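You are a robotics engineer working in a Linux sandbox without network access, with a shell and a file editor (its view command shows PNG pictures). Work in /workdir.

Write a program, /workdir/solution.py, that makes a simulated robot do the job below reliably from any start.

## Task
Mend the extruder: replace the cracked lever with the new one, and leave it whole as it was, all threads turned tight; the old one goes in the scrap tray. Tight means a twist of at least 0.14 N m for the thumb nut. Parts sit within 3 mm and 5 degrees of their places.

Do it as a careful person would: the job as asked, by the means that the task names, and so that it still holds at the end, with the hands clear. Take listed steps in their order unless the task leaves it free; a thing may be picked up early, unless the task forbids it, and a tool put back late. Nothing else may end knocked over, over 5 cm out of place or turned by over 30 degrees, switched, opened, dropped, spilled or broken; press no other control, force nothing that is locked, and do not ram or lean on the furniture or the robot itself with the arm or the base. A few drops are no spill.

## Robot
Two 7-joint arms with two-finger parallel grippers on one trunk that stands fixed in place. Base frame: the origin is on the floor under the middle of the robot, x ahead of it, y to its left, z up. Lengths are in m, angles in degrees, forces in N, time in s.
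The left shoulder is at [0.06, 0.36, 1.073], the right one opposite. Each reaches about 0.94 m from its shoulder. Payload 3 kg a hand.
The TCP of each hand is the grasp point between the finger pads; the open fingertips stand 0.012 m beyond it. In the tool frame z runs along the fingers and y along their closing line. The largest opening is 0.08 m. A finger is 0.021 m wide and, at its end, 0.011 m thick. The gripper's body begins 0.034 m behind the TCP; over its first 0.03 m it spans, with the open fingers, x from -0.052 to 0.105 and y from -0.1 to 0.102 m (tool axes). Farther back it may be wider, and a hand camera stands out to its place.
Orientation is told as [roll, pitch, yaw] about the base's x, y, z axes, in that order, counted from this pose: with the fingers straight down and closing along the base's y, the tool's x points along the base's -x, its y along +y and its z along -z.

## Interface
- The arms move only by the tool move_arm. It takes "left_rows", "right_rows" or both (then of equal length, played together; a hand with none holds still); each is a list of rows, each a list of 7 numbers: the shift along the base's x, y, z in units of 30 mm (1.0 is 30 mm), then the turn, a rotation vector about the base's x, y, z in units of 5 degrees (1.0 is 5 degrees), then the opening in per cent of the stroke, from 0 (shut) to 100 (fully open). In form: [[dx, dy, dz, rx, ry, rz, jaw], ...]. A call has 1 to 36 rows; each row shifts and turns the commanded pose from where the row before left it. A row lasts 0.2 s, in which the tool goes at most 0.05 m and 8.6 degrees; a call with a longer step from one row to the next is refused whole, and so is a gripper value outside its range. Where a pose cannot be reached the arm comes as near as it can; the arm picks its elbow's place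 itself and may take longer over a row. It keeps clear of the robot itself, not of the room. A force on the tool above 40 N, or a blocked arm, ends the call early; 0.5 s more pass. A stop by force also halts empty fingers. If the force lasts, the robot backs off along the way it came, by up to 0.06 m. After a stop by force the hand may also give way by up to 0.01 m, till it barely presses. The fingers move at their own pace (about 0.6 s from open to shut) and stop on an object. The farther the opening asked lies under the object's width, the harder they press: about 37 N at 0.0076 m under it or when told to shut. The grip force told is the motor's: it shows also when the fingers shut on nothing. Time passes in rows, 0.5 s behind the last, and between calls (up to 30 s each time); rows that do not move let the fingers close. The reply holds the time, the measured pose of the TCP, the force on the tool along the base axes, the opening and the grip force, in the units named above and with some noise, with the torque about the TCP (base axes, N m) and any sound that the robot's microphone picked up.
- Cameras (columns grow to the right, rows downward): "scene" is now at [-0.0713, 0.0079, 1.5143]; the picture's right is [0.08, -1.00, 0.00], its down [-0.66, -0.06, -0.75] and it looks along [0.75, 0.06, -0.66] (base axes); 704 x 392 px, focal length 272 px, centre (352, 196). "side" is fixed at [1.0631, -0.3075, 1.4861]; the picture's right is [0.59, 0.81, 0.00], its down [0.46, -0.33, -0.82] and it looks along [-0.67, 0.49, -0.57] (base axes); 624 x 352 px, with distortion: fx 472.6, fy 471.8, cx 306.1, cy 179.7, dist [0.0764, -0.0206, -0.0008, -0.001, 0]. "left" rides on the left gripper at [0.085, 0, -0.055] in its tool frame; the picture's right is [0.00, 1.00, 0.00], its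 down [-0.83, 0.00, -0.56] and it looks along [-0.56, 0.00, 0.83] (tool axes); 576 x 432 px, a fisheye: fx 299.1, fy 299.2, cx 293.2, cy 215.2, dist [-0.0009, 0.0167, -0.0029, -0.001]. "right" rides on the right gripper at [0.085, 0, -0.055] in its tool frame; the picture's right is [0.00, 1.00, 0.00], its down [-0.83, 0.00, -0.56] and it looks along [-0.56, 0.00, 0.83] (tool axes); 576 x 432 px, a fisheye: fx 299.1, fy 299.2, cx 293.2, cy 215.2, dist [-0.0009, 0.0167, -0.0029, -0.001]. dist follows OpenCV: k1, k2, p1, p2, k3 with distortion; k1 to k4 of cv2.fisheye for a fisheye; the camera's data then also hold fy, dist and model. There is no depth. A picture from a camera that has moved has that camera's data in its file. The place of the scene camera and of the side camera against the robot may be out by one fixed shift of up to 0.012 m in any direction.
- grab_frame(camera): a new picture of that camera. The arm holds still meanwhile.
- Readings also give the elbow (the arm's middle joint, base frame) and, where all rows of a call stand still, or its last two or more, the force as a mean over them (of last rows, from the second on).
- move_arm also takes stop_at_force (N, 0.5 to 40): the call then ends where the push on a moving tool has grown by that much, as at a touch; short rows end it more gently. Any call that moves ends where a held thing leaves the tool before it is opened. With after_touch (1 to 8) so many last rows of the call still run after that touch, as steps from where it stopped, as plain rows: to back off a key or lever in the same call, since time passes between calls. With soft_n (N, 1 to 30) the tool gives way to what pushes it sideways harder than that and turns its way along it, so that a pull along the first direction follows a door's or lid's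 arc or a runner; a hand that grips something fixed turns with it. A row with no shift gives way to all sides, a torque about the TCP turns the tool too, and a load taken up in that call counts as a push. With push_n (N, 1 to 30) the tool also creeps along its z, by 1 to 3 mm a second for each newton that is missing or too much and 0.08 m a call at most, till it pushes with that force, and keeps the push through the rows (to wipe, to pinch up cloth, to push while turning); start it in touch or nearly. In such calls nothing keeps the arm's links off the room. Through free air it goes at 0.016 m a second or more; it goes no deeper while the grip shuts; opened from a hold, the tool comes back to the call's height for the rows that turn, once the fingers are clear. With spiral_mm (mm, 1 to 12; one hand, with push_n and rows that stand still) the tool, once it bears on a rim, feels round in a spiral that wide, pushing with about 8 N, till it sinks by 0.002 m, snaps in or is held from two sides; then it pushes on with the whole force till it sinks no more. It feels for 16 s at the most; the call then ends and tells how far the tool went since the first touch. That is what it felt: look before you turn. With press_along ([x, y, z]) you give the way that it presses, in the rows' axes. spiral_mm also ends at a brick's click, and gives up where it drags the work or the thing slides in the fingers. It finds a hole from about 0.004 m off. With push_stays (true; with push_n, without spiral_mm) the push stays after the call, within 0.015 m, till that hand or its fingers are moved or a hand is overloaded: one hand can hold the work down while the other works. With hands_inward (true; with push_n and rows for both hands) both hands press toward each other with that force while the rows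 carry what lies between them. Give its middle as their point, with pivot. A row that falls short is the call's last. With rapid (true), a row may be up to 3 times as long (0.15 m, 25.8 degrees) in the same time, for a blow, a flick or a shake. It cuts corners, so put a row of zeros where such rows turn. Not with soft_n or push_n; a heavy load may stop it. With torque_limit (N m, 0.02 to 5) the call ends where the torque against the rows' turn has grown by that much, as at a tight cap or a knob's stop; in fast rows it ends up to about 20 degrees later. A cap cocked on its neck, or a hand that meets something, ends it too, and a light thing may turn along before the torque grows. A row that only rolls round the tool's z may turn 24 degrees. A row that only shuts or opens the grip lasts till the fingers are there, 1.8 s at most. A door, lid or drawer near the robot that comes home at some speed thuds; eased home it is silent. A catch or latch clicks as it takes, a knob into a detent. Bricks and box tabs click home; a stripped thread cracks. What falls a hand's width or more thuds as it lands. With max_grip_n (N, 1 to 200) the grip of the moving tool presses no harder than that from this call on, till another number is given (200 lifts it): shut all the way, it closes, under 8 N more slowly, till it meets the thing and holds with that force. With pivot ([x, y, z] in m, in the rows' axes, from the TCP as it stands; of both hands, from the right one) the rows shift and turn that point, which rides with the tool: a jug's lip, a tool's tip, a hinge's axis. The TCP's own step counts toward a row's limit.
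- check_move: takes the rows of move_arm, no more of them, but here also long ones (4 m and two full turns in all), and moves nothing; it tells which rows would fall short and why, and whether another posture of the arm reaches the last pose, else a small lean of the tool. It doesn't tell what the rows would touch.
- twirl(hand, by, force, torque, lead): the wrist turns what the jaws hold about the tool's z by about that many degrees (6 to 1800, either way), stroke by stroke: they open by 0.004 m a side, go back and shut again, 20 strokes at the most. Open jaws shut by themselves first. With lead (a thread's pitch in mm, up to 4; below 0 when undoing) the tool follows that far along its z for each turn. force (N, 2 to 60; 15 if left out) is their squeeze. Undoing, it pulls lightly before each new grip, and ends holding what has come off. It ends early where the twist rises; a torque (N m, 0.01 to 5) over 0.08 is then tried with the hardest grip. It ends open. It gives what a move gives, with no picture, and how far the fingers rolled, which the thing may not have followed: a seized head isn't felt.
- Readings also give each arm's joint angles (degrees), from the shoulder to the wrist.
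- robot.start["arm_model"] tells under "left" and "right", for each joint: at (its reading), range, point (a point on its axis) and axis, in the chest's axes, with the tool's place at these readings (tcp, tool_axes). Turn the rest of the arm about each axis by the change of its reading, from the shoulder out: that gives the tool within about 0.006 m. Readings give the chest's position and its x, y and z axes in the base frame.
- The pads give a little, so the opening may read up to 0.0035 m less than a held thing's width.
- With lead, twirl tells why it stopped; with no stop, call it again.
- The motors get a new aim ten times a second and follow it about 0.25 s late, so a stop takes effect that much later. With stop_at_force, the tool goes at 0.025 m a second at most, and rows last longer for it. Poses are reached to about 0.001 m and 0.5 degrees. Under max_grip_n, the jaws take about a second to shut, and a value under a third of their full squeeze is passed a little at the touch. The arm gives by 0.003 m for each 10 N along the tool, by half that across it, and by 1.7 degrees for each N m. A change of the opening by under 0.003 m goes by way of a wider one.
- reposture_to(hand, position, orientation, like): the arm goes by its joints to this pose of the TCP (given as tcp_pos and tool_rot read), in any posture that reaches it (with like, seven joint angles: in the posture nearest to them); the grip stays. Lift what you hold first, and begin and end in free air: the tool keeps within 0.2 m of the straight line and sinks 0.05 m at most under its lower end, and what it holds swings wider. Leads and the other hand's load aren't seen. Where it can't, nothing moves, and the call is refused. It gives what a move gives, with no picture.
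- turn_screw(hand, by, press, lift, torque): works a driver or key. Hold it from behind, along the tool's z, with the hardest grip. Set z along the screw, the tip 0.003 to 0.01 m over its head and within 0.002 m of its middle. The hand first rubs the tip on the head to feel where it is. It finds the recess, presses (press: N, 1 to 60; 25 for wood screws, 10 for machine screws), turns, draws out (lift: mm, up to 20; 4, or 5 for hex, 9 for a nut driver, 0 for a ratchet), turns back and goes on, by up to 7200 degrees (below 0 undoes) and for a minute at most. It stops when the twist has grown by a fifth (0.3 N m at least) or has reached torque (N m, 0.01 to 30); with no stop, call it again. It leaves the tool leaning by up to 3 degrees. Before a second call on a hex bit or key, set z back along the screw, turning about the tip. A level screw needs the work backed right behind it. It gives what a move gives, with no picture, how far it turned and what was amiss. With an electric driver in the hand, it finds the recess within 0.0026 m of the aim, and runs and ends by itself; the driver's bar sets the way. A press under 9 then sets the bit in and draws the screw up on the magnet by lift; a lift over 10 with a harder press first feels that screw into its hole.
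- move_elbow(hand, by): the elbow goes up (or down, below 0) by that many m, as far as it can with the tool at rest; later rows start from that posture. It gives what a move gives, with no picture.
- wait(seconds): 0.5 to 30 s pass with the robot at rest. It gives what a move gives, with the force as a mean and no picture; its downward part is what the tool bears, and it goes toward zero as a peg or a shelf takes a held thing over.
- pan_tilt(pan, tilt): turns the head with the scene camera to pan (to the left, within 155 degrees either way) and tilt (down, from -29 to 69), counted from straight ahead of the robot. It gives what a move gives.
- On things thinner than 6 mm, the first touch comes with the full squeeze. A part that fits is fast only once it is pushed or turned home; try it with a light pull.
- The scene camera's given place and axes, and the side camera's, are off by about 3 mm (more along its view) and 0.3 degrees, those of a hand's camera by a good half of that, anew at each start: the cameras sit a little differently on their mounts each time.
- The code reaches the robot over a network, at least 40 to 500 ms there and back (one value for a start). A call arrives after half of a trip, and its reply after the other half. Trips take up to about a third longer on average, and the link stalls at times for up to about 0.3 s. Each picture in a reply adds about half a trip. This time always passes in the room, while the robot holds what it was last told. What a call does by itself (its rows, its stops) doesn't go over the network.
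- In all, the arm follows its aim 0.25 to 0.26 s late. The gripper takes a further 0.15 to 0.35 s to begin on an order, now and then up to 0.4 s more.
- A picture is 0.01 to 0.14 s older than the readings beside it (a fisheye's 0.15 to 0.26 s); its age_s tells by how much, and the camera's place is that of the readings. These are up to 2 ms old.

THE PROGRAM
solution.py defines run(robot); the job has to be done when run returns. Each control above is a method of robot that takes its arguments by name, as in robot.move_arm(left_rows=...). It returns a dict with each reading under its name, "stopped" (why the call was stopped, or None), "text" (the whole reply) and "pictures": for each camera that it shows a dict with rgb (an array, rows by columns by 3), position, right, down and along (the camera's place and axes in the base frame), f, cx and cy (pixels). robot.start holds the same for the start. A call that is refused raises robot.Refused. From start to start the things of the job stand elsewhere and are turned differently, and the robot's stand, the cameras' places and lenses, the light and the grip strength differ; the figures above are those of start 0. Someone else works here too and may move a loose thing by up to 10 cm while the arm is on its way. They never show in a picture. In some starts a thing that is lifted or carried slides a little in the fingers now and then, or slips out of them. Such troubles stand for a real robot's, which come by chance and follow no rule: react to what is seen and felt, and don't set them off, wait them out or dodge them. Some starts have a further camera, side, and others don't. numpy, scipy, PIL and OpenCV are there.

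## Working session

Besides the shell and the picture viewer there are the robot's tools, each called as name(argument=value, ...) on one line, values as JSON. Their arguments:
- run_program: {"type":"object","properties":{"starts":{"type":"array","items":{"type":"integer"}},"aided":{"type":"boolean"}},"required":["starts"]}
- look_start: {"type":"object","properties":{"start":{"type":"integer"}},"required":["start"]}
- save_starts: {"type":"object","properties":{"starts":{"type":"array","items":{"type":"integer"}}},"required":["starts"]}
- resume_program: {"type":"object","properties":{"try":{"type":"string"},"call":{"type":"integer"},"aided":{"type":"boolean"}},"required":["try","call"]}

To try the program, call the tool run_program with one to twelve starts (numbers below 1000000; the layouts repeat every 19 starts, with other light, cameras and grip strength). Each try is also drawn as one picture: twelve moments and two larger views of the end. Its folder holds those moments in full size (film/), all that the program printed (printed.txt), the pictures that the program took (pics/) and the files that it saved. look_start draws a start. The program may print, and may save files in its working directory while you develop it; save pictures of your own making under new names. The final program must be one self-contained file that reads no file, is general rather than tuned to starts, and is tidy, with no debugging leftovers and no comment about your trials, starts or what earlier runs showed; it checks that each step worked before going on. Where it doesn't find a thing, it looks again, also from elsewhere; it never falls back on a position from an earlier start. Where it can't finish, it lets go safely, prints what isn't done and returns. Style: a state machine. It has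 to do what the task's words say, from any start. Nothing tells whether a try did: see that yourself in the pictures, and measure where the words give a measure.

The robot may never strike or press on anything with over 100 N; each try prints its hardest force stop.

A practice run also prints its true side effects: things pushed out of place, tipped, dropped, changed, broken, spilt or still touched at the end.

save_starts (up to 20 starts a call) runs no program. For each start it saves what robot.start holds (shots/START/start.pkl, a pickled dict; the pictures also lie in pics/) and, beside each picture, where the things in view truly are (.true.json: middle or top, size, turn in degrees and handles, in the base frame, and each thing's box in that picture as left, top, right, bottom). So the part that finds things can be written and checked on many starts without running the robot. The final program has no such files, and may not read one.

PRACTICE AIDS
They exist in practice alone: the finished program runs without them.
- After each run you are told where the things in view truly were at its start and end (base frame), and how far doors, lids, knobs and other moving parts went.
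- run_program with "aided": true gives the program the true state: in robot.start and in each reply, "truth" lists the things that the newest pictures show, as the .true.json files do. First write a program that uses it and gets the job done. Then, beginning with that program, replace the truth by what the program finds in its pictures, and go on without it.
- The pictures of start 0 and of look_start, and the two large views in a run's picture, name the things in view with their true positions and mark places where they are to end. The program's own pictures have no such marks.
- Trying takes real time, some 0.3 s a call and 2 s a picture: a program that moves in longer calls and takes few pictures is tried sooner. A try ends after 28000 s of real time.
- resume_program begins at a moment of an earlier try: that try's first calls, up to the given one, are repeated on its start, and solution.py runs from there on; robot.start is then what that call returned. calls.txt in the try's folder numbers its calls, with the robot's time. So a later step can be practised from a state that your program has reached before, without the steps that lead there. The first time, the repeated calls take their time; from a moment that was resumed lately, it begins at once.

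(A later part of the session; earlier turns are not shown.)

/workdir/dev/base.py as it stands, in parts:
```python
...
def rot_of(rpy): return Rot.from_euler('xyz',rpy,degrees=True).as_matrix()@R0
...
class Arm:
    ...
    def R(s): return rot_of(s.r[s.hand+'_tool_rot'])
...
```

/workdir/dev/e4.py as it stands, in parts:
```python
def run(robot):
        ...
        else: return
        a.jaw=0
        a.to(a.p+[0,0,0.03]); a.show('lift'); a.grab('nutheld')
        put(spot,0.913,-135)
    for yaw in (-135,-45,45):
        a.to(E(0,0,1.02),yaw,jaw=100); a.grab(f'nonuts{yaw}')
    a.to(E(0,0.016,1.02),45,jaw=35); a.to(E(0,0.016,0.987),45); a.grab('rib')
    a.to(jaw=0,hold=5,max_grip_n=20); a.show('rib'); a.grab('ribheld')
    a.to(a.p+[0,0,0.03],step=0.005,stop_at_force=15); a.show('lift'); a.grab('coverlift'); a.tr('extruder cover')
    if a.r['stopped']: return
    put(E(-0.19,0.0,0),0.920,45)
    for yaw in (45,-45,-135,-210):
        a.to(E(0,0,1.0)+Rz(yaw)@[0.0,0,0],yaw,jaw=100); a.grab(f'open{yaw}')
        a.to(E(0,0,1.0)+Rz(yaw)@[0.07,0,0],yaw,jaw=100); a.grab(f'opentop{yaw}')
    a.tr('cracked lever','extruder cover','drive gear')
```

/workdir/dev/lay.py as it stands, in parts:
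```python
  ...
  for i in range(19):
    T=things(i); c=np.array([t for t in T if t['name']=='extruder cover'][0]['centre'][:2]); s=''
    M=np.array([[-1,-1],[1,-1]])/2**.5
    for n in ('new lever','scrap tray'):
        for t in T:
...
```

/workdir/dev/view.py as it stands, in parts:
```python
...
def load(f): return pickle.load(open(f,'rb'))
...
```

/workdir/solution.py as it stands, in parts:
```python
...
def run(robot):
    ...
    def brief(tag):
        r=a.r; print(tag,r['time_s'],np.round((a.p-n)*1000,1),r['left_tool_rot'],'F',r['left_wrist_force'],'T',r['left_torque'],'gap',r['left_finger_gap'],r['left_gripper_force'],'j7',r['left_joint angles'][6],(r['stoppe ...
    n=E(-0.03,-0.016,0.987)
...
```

```bash
cd /workdir; d=$(ls -d runs/* | tail -1); cat $d/printed.txt | cut -c1-330
```

```text
arrive 5.6 [-1.1  1.4 29.3] [-0.2, -0.3, 159.9] F [0.1, 1.4, 0.0] T [0.03, -0.01, 0.01] gap 0.0336 0.0 j7 -173.4  [] [(0.979, -135.0, 0)]
wait 6.7 [-1.2  1.4 29.6] [-0.1, -0.2, 160.2] F [0.1, -0.1, -0.3] T [0.01, 0.0, -0.01] gap 0.0336 0.0 j7 -173.2  ['left_mean force: [-0.05, -0.22, 0.18]', 'right_mean force: [0.33, 0.21, 0.13]'] [(0.979, -135.0, 0)]
wait 7.7 [-1.2  1.4 29.5] [-0.1, -0.2, 160.2] F [0.8, -0.4, -0.4] T [-0.01, 0.01, 0.0] gap 0.0336 0.2 j7 -173.2  ['left_mean force: [-0.04, -0.05, -0.23]', 'right_mean force: [0.25, -0.03, 0.03]'] [(0.979, -135.0, 0)]
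wait 8.8 [-1.2  1.4 29.5] [-0.1, -0.2, 160.2] F [0.2, -0.7, 0.4] T [-0.02, -0.03, 0.0] gap 0.0336 0.0 j7 -173.2  ['left_mean force: [-0.04, 0.06, 0.06]', 'right_mean force: [-0.23, 0.14, 0.13]'] [(0.979, -135.0, 0)]
wait 9.9 [-1.2  1.4 29.5] [-0.1, -0.2, 160.2] F [0.1, 0.8, -0.4] T [0.0, 0.02, 0.0] gap 0.0336 0.1 j7 -173.2  ['left_mean force: [0.02, -0.03, -0.11]', 'right_mean force: [0.0, -0.01, 0.06]'] [(0.979, -135.0, 0)]
down 10.7 [-1.3  0.7  0.9] [-0.1, -0.2, 160.2] F [0.1, -0.5, 0.3] T [0.03, -0.03, 0.02] gap 0.0336 0.0 j7 -172.6  [] [(0.979, -135.0, 0)]
wait 11.7 [-1.2  1.1  0.5] [-0.1, -0.2, 160.2] F [-0.2, -0.5, -0.3] T [-0.02, 0.0, 0.0] gap 0.0336 0.1 j7 -172.7  ['left_mean force: [0.24, 0.02, 0.14]', 'right_mean force: [-0.13, -0.26, -0.3]'] [(0.979, -135.0, 0)]
wait 12.8 [-1.2  1.1  0.5] [-0.1, -0.2, 160.2] F [0.3, 0.5, -0.6] T [-0.02, -0.02, -0.03] gap 0.0336 0.1 j7 -172.7  ['left_mean force: [-0.29, -0.17, 0.17]', 'right_mean force: [0.21, 0.1, -0.12]'] [(0.979, -135.0, 0)]
wait 13.9 [-1.2  1.1  0.5] [-0.1, -0.2, 160.2] F [0.5, 0.3, 0.1] T [0.01, 0.0, 0.02] gap 0.0336 0.0 j7 -172.7  ['left_mean force: [-0.01, -0.07, -0.01]', 'right_mean force: [0.06, 0.28, 0.29]'] [(0.979, -135.0, 0)]
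corr 14.8 [ 0.4  0.1 -0.6] [0.0, 0.1, 159.8] F [0.4, -1.2, 0.2] T [-0.01, 0.02, 0.04] gap 0.0336 0.0 j7 -173.0  [] [(0.979, -135.0, 0)]
corr 15.8 [ 0.5  0.1 -0.4] [0.0, 0.2, 159.8] F [0.2, -0.6, 0.3] T [-0.02, -0.01, 0.01] gap 0.0336 0.0 j7 -173.0  [] [(0.979, -135.0, 0)]
shut 17.6 [ 0.4 -0.2 -0.3] [0.1, 0.2, 160.1] F [-0.3, -0.9, 0.1] T [0.04, -0.01, 0.08] gap 0.0197 21.7 j7 -172.7  ['left_mean force: [-0.1, -0.29, -0.08]', 'right_mean force: [-0.01, -0.18, -0.08]'] [(0.979, -135.0, 0)]
break 18.4 [ 0.4 -0.2 -0.3] [0.0, 0.2, 160.4] F [-1.4, 1.3, 0.2] T [-0.04, -0.02, -0.08] gap 0.0197 21.7 j7 -172.4  [] [(0.979, -134.0, 0)]
break 19.2 [ 0.4 -0.2 -0.3] [0.0, 0.2, 160.8] F [0.5, -0.3, 0.2] T [0.0, -0.04, -0.08] gap 0.0197 21.7 j7 -172.0  [] [(0.979, -134.0, 0)]
break 19.9 [ 0.4 -0.2 -0.3] [0.0, 0.2, 161.2] F [-0.3, 0.2, 0.3] T [0.02, 0.0, -0.07] gap 0.0197 22.2 j7 -171.7  [] [(0.979, -134.0, 0)]
break 20.7 [ 0.4 -0.2 -0.3] [0.0, 0.2, 161.8] F [-0.1, 0.8, 0.4] T [-0.04, -0.08, -0.05] gap 0.0197 21.9 j7 -171.1  [] [(0.979, -133.0, 0)]
break 21.5 [ 0.4 -0.2 -0.3] [0.0, 0.2, 162.2] F [-0.2, 0.9, -0.1] T [-0.16, -0.01, -0.07] gap 0.0197 21.0 j7 -170.7  [] [(0.979, -132.0, 0)]
break 22.3 [ 0.4 -0.2 -0.3] [0.0, 0.2, 162.8] F [-0.8, 0.3, 1.4] T [-0.11, -0.01, -0.05] gap 0.0197 21.8 j7 -170.1  [] [(0.979, -132.0, 0)]
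turned 26.6 [-0.5 -0.1  0.2] [-0.1, 0.1, 80.3] F [-3.0, 0.7, -5.6] T [0.05, -0.02, 0.0] gap 0.0196 21.3 j7 95.4  ['left_mean force: [-3.46, 0.77, -5.54]', 'right_mean force: [-0.06, 0.02, 0.0]'] [(0.98, 149.0, 0)]
back 30.4 [ 0.5 -0.2  0. ] [-0.2, 0.2, 160.0] F [-0.4, 0.0, -0.3] T [0.03, -0.01, 0.01] gap 0.0334 0.1 j7 -172.5  [] [(0.98, 148.0, 0)]
shut 32.0 [ 0.3 -0.4  0. ] [-0.1, 0.1, 160.1] F [-1.0, -0.5, 0.2] T [0.0, -0.01, -0.05] gap 0.02 21.5 j7 -172.5  ['left_mean force: [-0.04, -0.38, -0.09]', 'right_mean force: [0.07, 0.09, -0.17]'] [(0.98, 148.0, 0)]
turned 35.5 [-0.3 -0.5  0.8] [0.2, 0.2, 80.2] F [-4.2, 0.2, -5.9] T [-0.04, -0.01, 0.03] gap 0.02 21.8 j7 95.2  ['left_mean force: [-3.73, 0.39, -5.34]', 'right_mean force: [-0.09, 0.15, -0.2]'] [(0.98, 69.0, 0)]
back 39.5 [-0.1 -0.6  1.3] [0.0, 0.0, 160.0] F [0.2, 0.0, -0.5] T [0.0, -0.02, -0.01] gap 0.0338 0.1 j7 -172.8  [] [(0.98, 69.0, 0)]
shut 41.1 [ 0.  -0.2  1.2] [0.0, 0.0, 160.0] F [0.2, 0.9, 0.1] T [-0.01, 0.04, 0.01] gap 0.0201 21.6 j7 -172.8  ['left_mean force: [0.25, 0.28, -0.06]', 'right_mean force: [0.08, -0.22, 0.05]'] [(0.98, 69.0, 0)]
turned 44.7 [-0.2 -0.4  1.8] [0.1, -0.1, 80.2] F [-4.7, 2.2, -3.9] T [0.0, -0.02, -0.04] gap 0.0201 21.3 j7 95.4  ['left_mean force: [-4.59, 1.55, -3.41]', 'right_mean force: [-0.24, 0.24, -0.04]'] [(0.981, -11.0, 0)]
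back 48.4 [ 0.3 -0.3  0.9] [0.1, 0.1, 159.9] F [0.7, -0.6, -0.9] T [0.04, 0.0, 0.0] gap 0.034 0.0 j7 -173.0  [] [(0.981, -10.0, 0)]
shut 51.3 [ 0.4 -0.3  0.8] [0.1, 0.1, 160.1] F [0.3, -0.3, 0.8] T [0.03, 0.01, 0.0] gap 0.0198 21.2 j7 -172.9  ['left_mean force: [-0.11, 0.02, 0.03]', 'right_mean force: [-0.13, 0.12, -0.03]'] [(0.981, -11.0, 0)]
turned 54.9 [-0.3 -0.7  1.4] [0.2, 0.2, 80.4] F [-2.9, 0.8, -4.3] T [0.02, -0.04, 0.04] gap 0.0198 21.1 j7 95.4  ['left_mean force: [-3.35, 0.43, -4.92]', 'right_mean force: [-0.08, 0.16, 0.29]'] [(0.981, -91.0, 0)]
back 58.9 [-0.1 -0.1  2.1] [0.0, 0.1, 159.8] F [-0.3, -0.4, 0.4] T [0.0, 0.0, -0.02] gap 0.0337 0.1 j7 -172.4  [] [(0.981, -91.0, 0)]
shut 60.8 [ 0.  -0.3  2.1] [0.1, 0.1, 159.9] F [0.2, 0.1, 0.1] T [0.01, 0.02, -0.01] gap 0.0192 21.4 j7 -172.4  ['left_mean force: [0.03, -0.05, -0.07]', 'right_mean force: [0.19, 0.0, -0.07]'] [(0.981, -91.0, 0)]
turned 64.4 [-0.4 -0.4  2.8] [0.1, 0.3, 80.4] F [-4.9, 1.7, -2.5] T [-0.03, 0.02, -0.01] gap 0.0192 21.2 j7 95.2  ['left_mean force: [-4.73, 1.1, -3.15]', 'right_mean force: [0.35, -0.1, -0.13]'] [(0.982, -171.0, 0)]
back 68.4 [-0.4 -0.2  3.2] [0.2, 0.3, 159.9] F [-0.5, 0.1, 0.6] T [0.0, -0.02, 0.0] gap 0.0333 0.1 j7 -172.4  [] [(0.982, -171.0, 0)]
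shut 70.6 [-0.4 -0.1  3.1] [0.2, 0.3, 160.0] F [-0.3, -1.3, 0.1] T [-0.02, -0.01, 0.0] gap 0.0196 21.7 j7 -172.3  ['left_mean force: [-0.12, 0.12, 0.13]', 'right_mean force: [0.0, -0.11, -0.07]'] [(0.982, -171.0, 0)]
turned 74.1 [-0.1  0.1  4.8] [0.1, 0.2, 80.0] F [-0.2, -0.5, -0.7] T [-0.01, -0.03, 0.02] gap 0.0192 20.9 j7 95.0  ['left_mean force: [-0.25, 0.22, 0.07]', 'right_mean force: [0.02, -0.01, -0.17]'] [(0.984, 112.0, 0)]
pull 75.3 [0.  0.5 7.2] [0.1, 0.2, 79.9] F [-0.6, 0.0, 0.0] T [0.03, -0.01, -0.01] gap 0.0192 20.9 j7 95.1  ['left_mean force: [0.27, 0.15, -0.13]', 'right_mean force: [-0.02, 0.16, -0.03]'] [(0.986, 112.0, 0)]
off 76.5 [ 0.8  0.3 18.3] [0.1, 0.2, 80.0] F [0.5, 0.2, -0.9] T [-0.01, 0.0, -0.01] gap 0.0192 21.0 j7 95.2  ['left_mean force: [-0.01, -0.15, 0.18]', 'right_mean force: [-0.14, -0.03, 0.11]'] [(0.997, 112.0, 0)]
touch 78.9 [-0.1  0.8  3.4] [0.2, 0.3, 79.9] F [-3.9, 0.5, 0.1] T [0.02, 0.01, -0.01] gap 0.0192 21.1 j7 94.9 stopped in row 9 (left hand): the force on the tool changed by as much as was asked; the commanded pose now lies on the row's line, as far along as th [] [(0.982, 112.0, 0)]
on 83.8 [-0.8  0.4  2.9] [0.3, 0.2, 160.2] F [-3.0, -0.6, 2.0] T [-0.07, -0.01, -0.01] gap 0.0197 11.0 j7 -172.2  ['left_mean force: [-3.44, 0.42, 1.54]', 'right_mean force: [-0.13, -0.05, -0.23]'] [(0.982, -165.0, 0)]
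back 87.8 [0.  0.1 1.6] [0.1, 0.0, 80.3] F [0.4, 0.1, -0.2] T [0.0, -0.03, 0.0] gap 0.0336 0.1 j7 95.9  [] [(0.982, -165.0, 0)]
shut 89.7 [-0.3  0.1  1.8] [0.1, 0.1, 80.2] F [0.1, 0.3, 0.1] T [0.0, -0.02, -0.04] gap 0.0198 10.0 j7 95.8  ['left_mean force: [-0.2, 0.12, 0.24]', 'right_mean force: [0.03, 0.02, 0.06]'] [(0.982, -165.0, 0)]
on 93.1 [-0.3  0.1  1.3] [0.3, 0.0, 159.6] F [-3.8, 0.5, -0.5] T [0.01, 0.02, -0.06] gap 0.0198 9.8 j7 -172.4  ['left_mean force: [-3.29, 0.35, -0.04]', 'right_mean force: [-0.02, 0.08, -0.02]'] [(0.981, -87.0, 0)]
back 97.1 [-0.3 -0.1  1.1] [0.1, 0.1, 80.1] F [0.1, -0.3, 0.4] T [-0.01, 0.0, 0.02] gap 0.0339 0.1 j7 95.3  [] [(0.981, -87.0, 0)]
shut 98.8 [-0.3  0.2  1.1] [0.1, 0.1, 80.0] F [0.4, 0.0, 0.1] T [0.01, -0.02, 0.01] gap 0.0206 5.6 j7 95.3  ['left_mean force: [-0.02, -0.05, 0.13]', 'right_mean force: [0.02, 0.14, 0.08]'] [(0.981, -87.0, 0)]
on 102.2 [-0.4  0.1  0.7] [-0.1, -0.1, 159.6] F [-2.7, 0.9, 0.9] T [0.04, -0.01, -0.03] gap 0.0206 6.2 j7 -172.4  ['left_mean force: [-3.3, 1.62, -0.44]', 'right_mean force: [0.03, -0.24, -0.03]'] [(0.98, -7.0, 0)]
back 106.2 [ 0.8 -0.   0.2] [0.1, 0.3, 80.0] F [0.2, 0.2, 0.0] T [-0.01, -0.02, -0.02] gap 0.0333 0.0 j7 95.5  [] [(0.98, -7.0, 0)]
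shut 108.0 [-0.4 -0.1  0.3] [0.2, 0.3, 79.9] F [-3.7, 0.1, 0.3] T [-0.02, 0.0, 0.01] gap 0.0205 6.6 j7 95.5  ['left_mean force: [-1.32, 0.3, 0.28]', 'right_mean force: [0.06, -0.06, 0.01]'] [(0.98, -7.0, 0)]
on 111.4 [-0.7 -0.1 -0.2] [-0.1, 0.1, 160.1] F [-0.1, 1.5, 0.4] T [-0.03, -0.03, -0.03] gap 0.0205 6.8 j7 -172.1  ['left_mean force: [-0.19, 1.02, -0.2]', 'right_mean force: [-0.1, 0.18, 0.07]'] [(0.98, 75.0, 0)]
back 115.3 [-0.5 -0.7 -0.8] [0.1, 0.2, 79.9] F [0.3, 0.0, 0.0] T [0.05, -0.02, -0.04] gap 0.0334 0.0 j7 95.2  [] [(0.98, 75.0, 0)]
shut 117.3 [-0.5 -0.4 -0.7] [0.2, 0.2, 79.8] F [-3.4, 0.5, 0.8] T [0.02, -0.01, 0.0] gap 0.0199 10.0 j7 95.1  ['left_mean force: [-0.96, 0.16, 0.13]', 'right_mean force: [-0.2, -0.07, 0.01]'] [(0.98, 75.0, 0)]
on 121.4 [-0.1  0.1 -1.2] [-0.1, 0.0, 159.9] F [0.9, -0.3, -1.8] T [0.08, -0.01, -0.02] gap 0.0196 10.4 j7 -171.9  ['left_mean force: [0.0, -0.24, -0.33]', 'right_mean force: [0.0, 0.19, -0.14]'] [(0.979, 159.0, 0)]
back 126.2 [ 0.9 -0.2 -0.7] [0.2, 0.0, 79.8] F [-0.1, 0.1, -0.1] T [0.02, -0.03, -0.02] gap 0.0334 0.0 j7 95.0  [] [(0.979, 159.0, 0)]
shut 128.1 [-0.3 -0.2 -0.6] [0.3, 0.0, 79.8] F [-4.6, 0.4, -0.1] T [0.04, -0.01, -0.01] gap 0.02 10.2 j7 95.0  ['left_mean force: [-1.54, 0.45, 0.19]', 'right_mean force: [0.06, 0.08, -0.13]'] [(0.979, 159.0, 0)]
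on 129.4 [-0.3 -0.  -0.9] [0.5, -0.1, 31.2] F [-0.1, 2.9, 0.5] T [0.0, -0.04, 0.11] gap 0.0201 9.2 j7 49.3 stopped in row 4 (left hand): the torque grew by the amount asked; the commanded pose is now the measured one [] [(0.979, 114.0, 0)]
ready 134.8 [0.3 0.5 0.4] [0.0, -0.4, 59.9] F [0.1, 0.4, 0.7] T [0.0, -0.01, 0.02] gap 0.0334 0.0 j7 76.7  ['left_mean force: [0.09, -0.25, 0.0]', 'right_mean force: [-0.32, 0.29, 0.09]'] [(0.979, 114.0, 0)]
twirl 176.5 [ 0.2  0.8 -0.4] [-0.2, -0.4, -130.0] F [0.7, 0.2, 0.5] T [0.01, 0.0, 0.03] gap 0.032 0.1 j7 -103.9  ['left_mean force: [0.47, 0.23, 0.04]', 'right_mean force: [-0.14, -0.03, -0.05]', 'fingers rolled: 360.0'] [(0.979, 96.0, 0)]
-0.1, -0.2]
right_mean force: [-0.14, -0.03, -0.05]
right_torque: [0.03, -0.01, 0.0]
right_finger_gap: 0.0802
right_gripper_force: 0.1
right_joint angles: [20.9, -10.2, 5.4, 112.8, 1.0, 77.4, 26.0]
right_elbow: [0.0801, -0.3452, 1.3958]
chest position: [-0.0, 0.0001, 1.0729]
chest axes: [[1.0, 0.0, 0.0], [0.0, 1.0, 0.0], [0.0, 0.0, 1.0]]
head pan, tilt: [4.9, 41.4]
fingers rolled: 360.0
strokes: 5
shut 183.7 [ 0.6  1.5 -0.8] [-0.2, 0.0, 59.8] F [-0.3, 0.8, -0.7] T [-0.11, -0.24, 0.04] gap 0.0189 37.1 j7 78.1  ['left_mean force: [-0.34, 0.25, 0.43]', 'right_mean force: [-0.09, 0.14, 0.11]'] [(0.979, 96.0, 0)]
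tight 184.8 [ 0.7  1.5 -0.8] [-0.2, 0.0, 59.0] F [0.8, -0.9, 0.6] T [0.07, 0.22, 0.16] gap 0.0189 37.3 j7 77.4  ['left_mean force: [0.18, -0.31, 0.53]', 'right_mean force: [-0.07, 0.01, -0.22]'] [(0.979, 95.0, 0)]
tight 186.0 [ 0.7  1.5 -0.8] [-0.2, 0.1, 58.2] F [-2.4, 0.3, 0.2] T [-0.05, -0.18, 0.1] gap 0.019 37.4 j7 76.5  ['left_mean force: [-0.14, -0.17, 0.78]', 'right_mean force: [-0.05, 0.17, -0.16]'] [(0.979, 95.0, 0)]
tight 187.2 [ 0.7  1.5 -0.8] [-0.2, 0.1, 57.3] F [1.5, -0.2, -0.1] T [-0.01, 0.19, 0.17] gap 0.019 37.3 j7 75.7  ['left_mean force: [0.15, -0.27, 0.47]', 'right_mean force: [0.01, 0.06, 0.21]'] [(0.979, 94.0, 0)]
tight 188.3 [ 0.7  1.5 -0.8] [-0.3, 0.1, 56.2] F [5.8, -1.3, 0.0] T [-0.02, 0.08, 0.24] gap 0.019 37.4 j7 74.6  ['left_mean force: [3.54, -0.28, 0.33]', 'right_mean force: [0.07, -0.45, -0.12]'] [(0.979, 93.0, 0)]
tight 189.5 [ 0.7  1.5 -0.8] [-0.4, 0.1, 55.4] F [7.3, -1.3, 0.4] T [0.15, 0.22, 0.08] gap 0.019 37.2 j7 73.8  ['left_mean force: [4.01, -0.34, 0.24]', 'right_mean force: [-0.09, -0.22, 0.04]'] [(0.979, 93.0, 0)]
tight 190.7 [ 0.8  1.4 -0.8] [-0.4, 0.1, 51.2] F [4.4, 0.9, 0.5] T [0.19, 0.03, 0.17] gap 0.019 36.6 j7 69.8  ['left_mean force: [4.47, 0.44, 0.09]', 'right_mean force: [0.16, 0.2, -0.01]'] [(0.979, 89.0, 0)]
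tight 191.9 [ 0.8  1.3 -0.8] [-0.4, 0.1, 47.4] F [4.7, -2.0, -0.5] T [0.09, -0.1, 0.17] gap 0.019 37.3 j7 66.2  ['left_mean force: [4.44, -0.45, 0.07]', 'right_mean force: [0.23, -0.27, 0.18]'] [(0.979, 86.0, 0)]
tight 193.1 [ 0.8  1.1 -0.8] [-0.4, -0.1, 43.4] F [3.5, 0.3, 0.4] T [-0.1, -0.08, 0.32] gap 0.0191 37.1 j7 62.5  ['left_mean force: [4.12, -1.37, -0.07]', 'right_mean force: [0.04, 0.08, 0.04]'] [(0.979, 83.0, 0)]
tight 194.2 [ 0.6  0.8 -0.8] [-0.4, -0.2, 39.3] F [4.7, -1.0, -0.2] T [-0.06, 0.07, 0.24] gap 0.0191 36.9 j7 58.7  ['left_mean force: [4.76, -0.48, 0.24]', 'right_mean force: [0.23, 0.12, -0.01]'] [(0.979, 80.0, 0)]
tight 195.4 [ 0.5  0.6 -0.8] [-0.2, 0.2, 35.5] F [1.5, -2.5, 0.4] T [0.16, 0.16, 0.29] gap 0.0195 37.5 j7 54.8  ['left_mean force: [0.77, -1.77, 0.35]', 'right_mean force: [0.25, 0.23, 0.21]'] [(0.979, 80.0, 0)]
tight 196.6 [ 1.   0.9 -0.8] [-0.1, 0.2, 31.5] F [2.7, -3.5, -0.1] T [-0.2, 0.0, 0.23] gap 0.0195 37.0 j7 51.0  ['left_mean force: [3.19, -3.13, 0.0]', 'right_mean force: [-0.21, -0.1, 0.14]'] [(0.979, 79.0, 0)]
tight 197.8 [ 0.7  0.6 -0.8] [-0.3, 0.2, 27.3] F [2.9, -2.4, -0.5] T [-0.02, -0.13, 0.17] gap 0.0199 36.7 j7 47.0  ['left_mean force: [4.26, -3.5, -0.01]', 'right_mean force: [-0.2, 0.03, -0.02]'] [(0.979, 79.0, 0)]
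tight 198.9 [ 1.1  0.7 -0.8] [-0.3, 0.2, 23.2] F [1.8, -3.0, -0.2] T [0.09, -0.01, 0.2] gap 0.0199 36.9 j7 43.0  ['left_mean force: [2.96, -2.62, 0.2]', 'right_mean force: [-0.19, -0.13, -0.24]'] [(0.979, 79.0, 0)]
tight 200.1 [ 0.6  0.4 -0.8] [-0.4, 0.2, 19.0] F [2.2, -3.0, 0.6] T [-0.05, -0.06, 0.15] gap 0.0197 37.0 j7 39.1  ['left_mean force: [3.87, -3.57, 0.12]', 'right_mean force: [-0.13, -0.16, 0.01]'] [(0.979, 79.0, 0)]
tight 201.3 [ 0.6  0.3 -0.7] [-0.4, 0.1, 14.8] F [6.7, -3.9, -0.1] T [-0.06, 0.02, 0.05] gap 0.0194 36.9 j7 35.0  ['left_mean force: [5.0, -3.91, 0.1]', 'right_mean force: [0.03, 0.02, 0.02]'] [(0.979, 79.0, 0)]
tight 203.2 [ 0.5  0.2 -0.7] [-0.2, 0.2, 10.9] F [0.6, -0.5, -2.8] T [-0.2, -0.06, -0.05] gap 0.0194 37.0 j7 31.4  ['left_mean force: [0.57, -1.0, -0.29]', 'right_mean force: [0.13, -0.04, -0.24]'] [(0.979, 79.0, 0)]
tight 204.4 [ 0.6  0.2 -0.6] [-0.4, 0.2, 7.2] F [4.3, -2.9, -2.6] T [0.08, -0.03, 0.11] gap 0.0193 37.0 j7 27.8  ['left_mean force: [3.34, -3.3, -2.32]', 'right_mean force: [0.09, -0.21, -0.22]'] [(0.979, 79.0, 0)]
tight 205.5 [ 0.   0.1 -0.5] [-0.4, 0.1, 3.3] F [-0.4, -2.6, 0.0] T [-0.21, 0.04, 0.19] gap 0.0194 37.0 j7 24.0  ['left_mean force: [1.35, -2.94, 0.04]', 'right_mean force: [-0.15, 0.04, -0.26]'] [(0.979, 79.0, 0)]
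tight 206.7 [ 0.2  0.1 -0.5] [-0.4, 0.1, -0.6] F [1.4, -5.2, -0.7] T [0.22, 0.05, 0.2] gap 0.0194 36.7 j7 20.3  ['left_mean force: [1.16, -3.35, 0.22]', 'right_mean force: [-0.03, 0.18, -0.21]'] [(0.979, 77.0, 0)]
tight 207.9 [ 0.2  0.1 -0.4] [-0.4, 0.2, -4.6] F [1.9, -3.7, 0.1] T [-0.09, 0.11, 0.19] gap 0.0196 36.8 j7 16.5  ['left_mean force: [0.99, -2.78, -0.14]', 'right_mean force: [-0.2, -0.06, -0.05]'] [(0.979, 77.0, 0)]
tight 209.1 [ 0.   0.1 -0.3] [-0.3, 0.1, -8.6] F [1.0, -2.3, 0.2] T [0.05, 0.08, 0.3] gap 0.0196 37.1 j7 12.8  ['left_mean force: [3.02, -3.5, -0.45]', 'right_mean force: [-0.11, 0.41, -0.02]'] [(0.979, 77.0, 0)]
tight 210.2 [ 0.   0.1 -0.3] [-0.4, 0.1, -12.9] F [0.8, -3.4, -0.5] T [0.04, 0.02, 0.33] gap 0.0195 37.0 j7 8.6  ['left_mean force: [0.7, -3.78, 0.02]', 'right_mean force: [0.27, -0.05, -0.07]'] [(0.979, 76.0, 0)]
tight 211.4 [ 0.   0.1 -0.2] [-0.4, 0.0, -17.0] F [0.4, -2.0, 0.3] T [0.04, 0.0, 0.23] gap 0.0198 36.6 j7 4.6  ['left_mean force: [0.15, -2.68, -0.01]', 'right_mean force: [-0.08, 0.2, 0.12]'] [(0.979, 76.0, 0)]
tight 212.6 [-0.2  0.2 -0.2] [-0.4, 0.0, -21.1] F [1.3, -2.8, 0.9] T [-0.08, 0.03, 0.12] gap 0.0197 37.0 j7 0.8  ['left_mean force: [0.07, -2.75, 0.36]', 'right_mean force: [-0.01, 0.02, -0.4]'] [(0.979, 76.0, 0)]
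tight 213.8 [-0.2  0.2 -0.1] [-0.4, 0.0, -25.0] F [1.3, -3.7, 0.5] T [0.07, -0.04, -0.01] gap 0.0191 37.0 j7 -3.0  ['left_mean force: [0.1, -3.74, 0.14]', 'right_mean force: [-0.22, 0.1, -0.03]'] [(0.979, 76.0, 0)]
```

```bash
cd /workdir; python3 -c "
import pickle,numpy as np,sys
sys.path.insert(0,'dev')
from base import *
np.set_printoptions(precision=4,suppress=True)
for i in range(19):
    s=pickle.load(open(f'shots/{i}/start.pkl','rb'))
    o=''
    for h in ('left','right'):
        p=s['pictures'][h]; R=rot_of(s[h+'_tool_rot']); t=np.array(s[h+'_tcp_pos'])
        o+=f'{R.T@(p[\"position\"]-t)*1000} {R.T@p[\"along\"]} {(R.T@p[\"right\"])[[0,2]]} {p[\"cx\"]} | '
    print(i,o)
"
```

```text
0 [ 84.9   0.  -55.4] [-0.5618  0.0015  0.8273] [ 0.0007 -0.0014] 293.2 | [ 85.3   0.6 -54.9] [-0.5618  0.0015  0.8272] [ 0.0006 -0.0014] 293.2 | 
1 [ 85.3  -0.1 -55.3] [-0.5626  0.      0.8267] [0.001  0.0007] 293.2 | [ 85.1   0.5 -54.7] [-0.563  -0.0006  0.8265] [0.0006 0.001 ] 293.2 | 
2 [ 85.2  -0.3 -55.1] [-0.5614  0.0023  0.8275] [-0.0003 -0.0029] 293.2 | [ 84.5   0.2 -54.8] [-0.5615  0.0021  0.8275] [-0.0003 -0.0029] 293.2 | 
3 [ 85.2006   0.155  -55.2004] [-0.564   0.0016  0.8258] [ 0.0013 -0.0011] 293.2 | [ 85.4  -0.1 -54.5] [-0.5638  0.0009  0.8259] [ 0.0006 -0.0007] 293.2 | 
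4 [ 84.9  -0.3 -55.3] [-0.5626  0.0006  0.8267] [0.0011 0.    ] 293.2 | [ 85.2   0.4 -54.3] [-0.5625  0.0004  0.8268] [0.0008 0.0001] 293.2 | 
5 [ 85.2  -0.1 -55.1] [-0.5623 -0.0019  0.827 ] [-0.0022  0.0008] 293.2 | [ 85.1   0.4 -54.7] [-0.5622 -0.0018  0.827 ] [-0.0021  0.0008] 293.2 | 
6 [ 85.    0.1 -55.1] [-0.5627 -0.0012  0.8267] [-0.0009  0.0009] 293.2 | [ 84.8  -0.7 -54.9] [-0.5631 -0.0013  0.8264] [-0.001   0.0009] 293.2 | 
7 [ 85.2   0.1 -55.1] [-0.5627 -0.0001  0.8266] [0.0002 0.0004] 293.2 | [ 84.7   0.2 -54.6] [-0.5624  0.0004  0.8269] [ 0.0004 -0.0001] 293.2 | 
8 [ 84.9   0.2 -55.1] [-0.5613  0.0002  0.8276] [-0.0002 -0.0004] 293.2 | [ 85.1  -0.5 -54.9] [-0.5617  0.0004  0.8273] [-0.0003 -0.0006] 293.2 | 
9 [ 85.   -0.2 -55.3] [-0.5615  0.0007  0.8275] [ 0.001  -0.0002] 293.2 | [ 85.2   0.3 -54.9] [-0.5619  0.0007  0.8272] [ 0.0009 -0.0003] 293.2 | 
10 [ 85.1  -0.1 -55. ] [-0.5626  0.0001  0.8267] [0.0006 0.0004] 293.2 | [ 84.9   0.4 -54.8] [-0.5626 -0.0001  0.8267] [0.0003 0.0003] 293.2 | 
11 [ 85.1   0.3 -55.2] [-0.5625  0.0007  0.8268] [-0.0002 -0.001 ] 293.2 | [ 84.4  -0.5 -54.7] [-0.5629  0.0008  0.8265] [ 0.0001 -0.0009] 293.2 | 
12 [ 85.2   0.4 -55.3] [-0.5619 -0.0004  0.8272] [-0.0002  0.0003] 293.2 | [ 85.   -0.6 -54.8] [-0.562  -0.0002  0.8271] [0.0001 0.0002] 293.2 | 
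13 [ 84.9  -0.2 -55.2] [-0.5626  0.0011  0.8267] [ 0.0009 -0.0007] 293.2 | [ 85.8   0.  -54.7] [-0.5628  0.0007  0.8267] [ 0.0005 -0.0005] 293.2 | 
14 [ 85.2   0.  -55.3] [-0.5612  0.0007  0.8277] [0.0016 0.0003] 293.2 | [ 84.8   0.1 -54.9] [-0.5616  0.0009  0.8274] [0.0017 0.0001] 293.2 | 
15 [ 85.   -0.2 -55.1] [-0.5612 -0.0008  0.8277] [0.0002 0.0011] 293.2 | [ 84.7   0.7 -54.6] [-0.5611 -0.0005  0.8278] [0.0006 0.001 ] 293.2 | 
16 [ 85.    0.1 -55.2] [-0.5645 -0.0002  0.8254] [0.0004 0.0004] 293.2 | [ 85.6  -0.2 -54.4] [-0.5642 -0.0002  0.8256] [0.0004 0.0004] 293.2 | 
17 [ 84.9   0.  -55.4] [-0.5625 -0.0027  0.8268] [-0.0012  0.0024] 293.2 | [ 85.4   0.4 -54.7] [-0.5624 -0.0029  0.8269] [-0.0011  0.0028] 293.2 | 
18 [ 84.7   0.2 -55.2] [-0.5623  0.0002  0.8269] [-0.0014 -0.0012] 293.2 | [ 85.5  -0.6 -54.9] [-0.5622  0.0001  0.8271] [-0.0016 -0.0013] 293.2 | 
```

View /workdir/pics/m_right1.png

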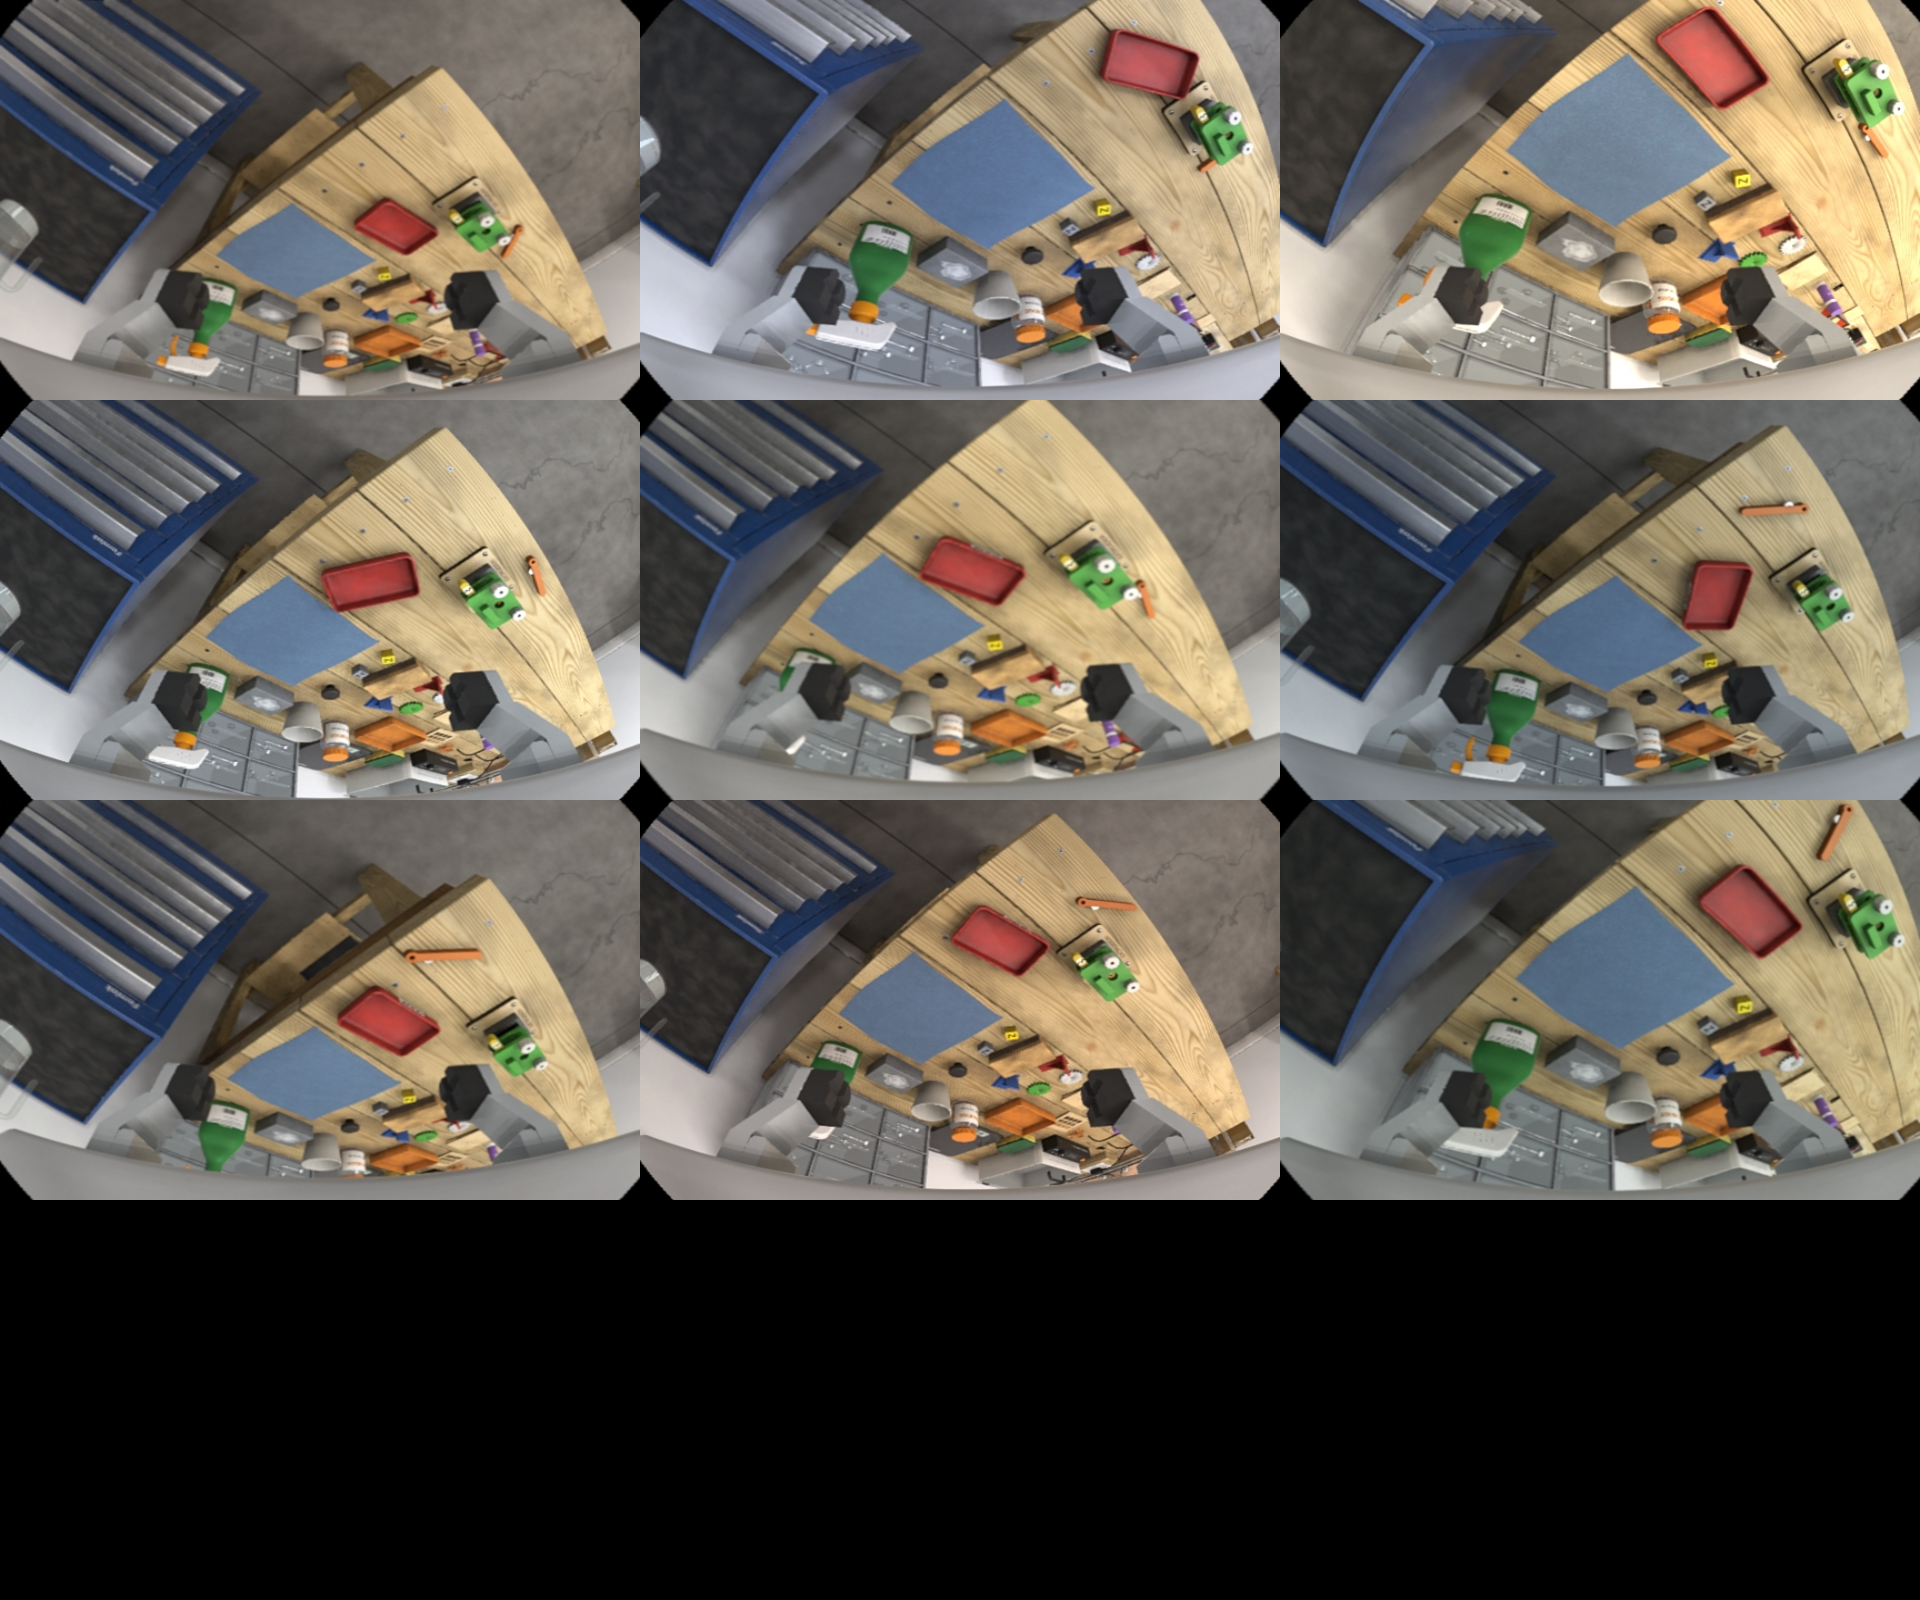

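```bash
cd /workdir; cat > dev/base2.py <<'EOF'
import math, pickle
import numpy as np, cv2
from scipy.spatial.transform import Rotation as Rot
np.set_printoptions(precision=4,suppress=True)
R0=np.diag([-1.,1.,-1.])
SH={'right':np.array([0.06,-0.36]),'left':np.array([0.06,0.36])}
def Rz(a): return Rot.from_euler('z',a,degrees=True).as_matrix()
def Rv(v): return Rot.from_rotvec(np.array(v,float),degrees=True).as_matrix()
def wrap(a): return (a+180)%360-180
class H:
    def __init__(s,robot,side): s.robot=robot; s.side=side; s.r=robot.start; s.jaw=100; s.n=0
    def g(s,k): return s.r[s.side+'_'+k]
    @property
    def p(s): return np.array(s.g('tcp_pos'))
    @property
    def R(s): return Rot.from_euler('xyz',s.g('tool_rot'),degrees=True).as_matrix()@R0
    def az(s,p): d=p[:2]-SH[s.side]; return math.degrees(math.atan2(d[1],d[0]))
    def att(s):
        z=s.R[:,2]; ax=np.cross([0,0,-1.],z); n=np.linalg.norm(ax)
        tilt=ax/max(n,1e-9)*math.degrees(math.atan2(n,-z[2]))
        M=Rv(-tilt)@s.R@R0; y=math.degrees(math.atan2(M[1,0],M[0,0])); j=s.g('joint angles')[6]
        est=s.az(s.p)+(j if s.side=='left' else -j)
        return est+wrap(y-est),tilt
    def rows(s,rows,**k):
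        s.r=s.robot.move_arm(**{s.side+'_rows':[list(map(float,x)) for x in rows]},**k); return s.r
    def to(s,p=None,yaw=None,tilt=(0,0,0),jaw=None,step=0.04,turn=8.3,hold=0,**k):
        if jaw is not None: s.jaw=jaw
        y0,t0=s.att(); d=np.zeros(3) if p is None else np.array(p)-s.p
        dy=0 if yaw is None else yaw-y0; dt=np.array(tilt,float)-t0
        n=max(1,math.ceil(np.linalg.norm(d)/step),math.ceil(math.hypot(dy,np.linalg.norm(dt))*1.03/turn))
        rows=[]; Rp=s.R
        for i in range(1,n+1):
            Rn=Rv(t0+dt*i/n)@Rz(y0+dy*i/n)@R0
            rows.append([*(d/n/0.03),*(Rot.from_matrix(Rn@Rp.T).as_rotvec(degrees=True)/5),s.jaw]); Rp=Rn
        rows+=[[0]*6+[s.jaw]]*hold
        while rows:
            s.rows(rows[:36],**k); rows=rows[36:]
            if s.r['stopped']: break
    def settle(s,p,yaw,tol=0.0004):
        for k in range(4):
            if k and np.linalg.norm(s.p[:2]-p[:2])<tol: break
            s.to(p,yaw,hold=1)
    def show(s,tag,*names):
        r=s.r
        print(tag,r['time_s'],s.p,s.g('tool_rot'),'F',r.get(s.side+'_mean force',s.g('wrist_force')),'T',s.g('torque'),'gap',s.g('finger_gap'),s.g('gripper_force'),'j7',s.g('joint angles')[6],(r['stopped'] or '')[:90],
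          [l for l in r['text'].split('\n') if not l.startswith(('left','right_','chest','head','time_s','stopped')) or 'reach' in l],
          [(t['name'],t['centre'],t['yaw'],t['tilt']) for t in r.get('truth',[]) if t['name'] in names])
    def grab(s,tag):
        s.r=s.robot.wait(seconds=0.5)
        r=s.robot.grab_frame(camera=s.side)
        pic=dict(r['pictures'][s.side]); pic.update(tcp=s.p,R=s.R,truth=r.get('truth'),gap=s.g('finger_gap'),joints=s.g('joint angles'),side=s.side)
        pickle.dump(pic,open(f'g_{s.n:02d}_{tag}.pkl','wb')); s.n+=1
def thing(r,name): return [x for x in r['truth'] if x['name']==name and 'centre' in x]
Z=lambda jaw:[0,0,0,0,0,0,jaw]
roll=lambda deg,jaw,m=12:[[0,0,0,0,0,deg/m/5,jaw]]*m
dz=lambda d,jaw:[0,0,d/0.03,0,0,0,jaw]
EOF
cat > dev/e6.py <<'EOF'
def run(robot):
    a=H(robot,'left')
    c=np.array([0.6664,0.0834,0])
    E=lambda u,v,z: np.array([*(c+Rz(-135)@[u,v,0])[:2],z])
    def views(tag,yaws,z=1.015,ahead=0.02,centre=None):
        for y in yaws:
            a.to((E(0,0,z) if centre is None else np.array([*centre[:2],z]))+Rz(y)@[ahead,0,0],y,jaw=100); a.grab(f'{tag}{y}')
    def put(s,zc,yaw,*names):
        a.to([*s[:2],1.03],yaw); a.to([*s[:2],zc+0.006],yaw)
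        a.to([*s[:2],zc-0.01],yaw,stop_at_force=3,step=0.003); a.show('down')
        a.jaw=45; a.rows([Z(45)]); a.show('put',*names)
    def undo(n):
        y0=a.az(n)-189; y0=45+36*round((y0-45)/36)
        a.to(n+[0,0,0.03],y0,jaw=40); a.settle(n,y0); a.grab('nutat')
        for k in range(9):
            a.rows([Z(0)]*4+[dz(0.002,0)]+roll(288,0)+[Z(0)]*2); a.show('turned','thumb nut')
            if a.r['left_mean force'][2]>-1.8:
                a.rows([dz(0.003,0),Z(0),Z(0)]); a.show('pull')
                if a.r['left_mean force'][2]>-2.5: break
                a.rows([dz(-0.003,0)])
            a.rows([dz(-0.0014,36),Z(36),Z(36),Z(36)]+roll(-288,36))
        a.jaw=0; a.to(a.p+[0,0,0.02]); a.grab('nutheld')
    views('closed',(70,0,-70,-135,-200))
    a.to(E(0,0,1.03),-135,tilt=Rz(-135)@[25,0,0]); a.grab('closedtiltA')
    a.to(E(0,0,1.03),-135,tilt=Rz(-135)@[-25,0,0]); a.grab('closedtiltB')
    a.to(E(0,0,1.03),-135,tilt=Rz(-135)@[0,20,0]); a.grab('closedtiltC')
    a.to(E(0,0,1.10),-135); a.grab('closedhigh')
    spots=[E(-0.12,-0.045,0),E(-0.12,0.02,0)]; studs=[E(-0.03,-0.016,0.987),E(0.03,-0.016,0.987)]
    for n,s in zip(studs,spots):
        undo(n); put(s,0.913,-135,'thumb nut'); a.grab('nutput'); a.to([*s[:2],0.945],-135); a.grab('nuttable'); a.to([*s[:2],1.03],-135)
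    views('nonuts',(-135,-45,45))
    a.to(E(0,0.016,1.02),45,jaw=35); a.settle(E(0,0.016,0.987),45)
    a.jaw=0; a.rows([Z(0)]); a.show('rib','extruder cover'); a.grab('ribheld'); rib=a.p
    a.to(a.p+[0,0,0.03],step=0.005,stop_at_force=15); a.show('lift','extruder cover'); a.grab('coverlift')
    if a.r['stopped']: return
    cs=E(-0.19,0.0,0); put(cs,0.920,45,'extruder cover'); csp=a.p; a.grab('coverput'); a.to([*cs[:2],0.96],45,jaw=100); a.grab('covertable'); a.to([*cs[:2],1.03],45)
    views('open',(-135,-45,45),1.0)
    g=E(0.038,0.0145,0.968)
    a.to(g+[0,0,0.03],45,jaw=25); a.settle(g+[0,0,0.012],45); a.to(g,45,stop_at_force=5); a.show('atlever'); a.grab('atlever')
    a.jaw=0; a.rows([Z(0)]); a.show('grip','cracked lever'); a.grab('oldheld'); g=a.p
    for k in range(4):
        a.to(a.p+[0,0,0.005],45,step=0.002,stop_at_force=10,hold=2); a.show('lift','cracked lever')
    a.grab('oldlift'); a.to(a.p+[0,0,0.03],45)
    tray=np.array([0.617,-0.061,0])+Rz(-132)@[0.02,0,0]
    put(tray,0.918,48,'cracked lever'); a.to([*tray[:2],1.03],48); a.grab('tray')
    views('empty',(-135,-45,45),1.0)
    lv=np.array([0.526,-0.016,0]); ly=-168
    piv=lv+Rz(ly)@[-0.0385,0.0025,0]; gl=piv+Rz(ly)@[0.059,0,0]
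    a.to([*gl[:2],1.03],12); views('new',(-60,60,12),0.96,0.03,lv)
    a.to([*gl[:2],0.94],12,jaw=30); a.grab('newover'); a.settle(np.array([*gl[:2],0.914]),12); a.grab('newat')
    a.jaw=0; a.rows([Z(0)]); a.show('grip','new lever'); a.to([*gl[:2],0.93],12); a.grab('newheld'); a.to([*gl[:2],1.02],12)
    a.to(g+[0,0,0.05],45); a.to(g+[0,0,0.022],45); a.settle(g+[0,0,0.016],45); a.show('hover','new lever'); a.grab('newhover')
    for z in (0.013,0.011,0.009,0.006,0.003,0.0):
        a.to(g+[0,0,z],45,step=0.001,stop_at_force=4,hold=2); a.show('in','new lever')
    a.grab('newin'); a.jaw=25; a.rows([Z(25)]); a.to(g+[0,0,0.04],45); a.show('out','new lever'); a.grab('newdone')
    a.to([*cs[:2],1.03],45,jaw=35); a.to(csp+[0,0,0.02],45); a.settle(csp,45); a.jaw=0; a.rows([Z(0)]); a.show('grip','extruder cover')
    a.to([*cs[:2],1.03],45); a.to(rib+[0,0,0.04],45); a.to(rib+[0,0,0.02],45); a.settle(rib+[0,0,0.014],45); a.grab('coverhover')
    for z in (0.011,0.008,0.005,0.002,-0.002):
        a.to(rib+[0,0,z],45,step=0.001,stop_at_force=4,hold=2); a.show('in','extruder cover')
    a.jaw=35; a.rows([Z(35)]); a.to(rib+[0,0,0.04],45); a.show('out','extruder cover'); a.grab('coverdone')
EOF
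cat dev/base2.py dev/e6.py > solution.py
```

```text
(no output)
```

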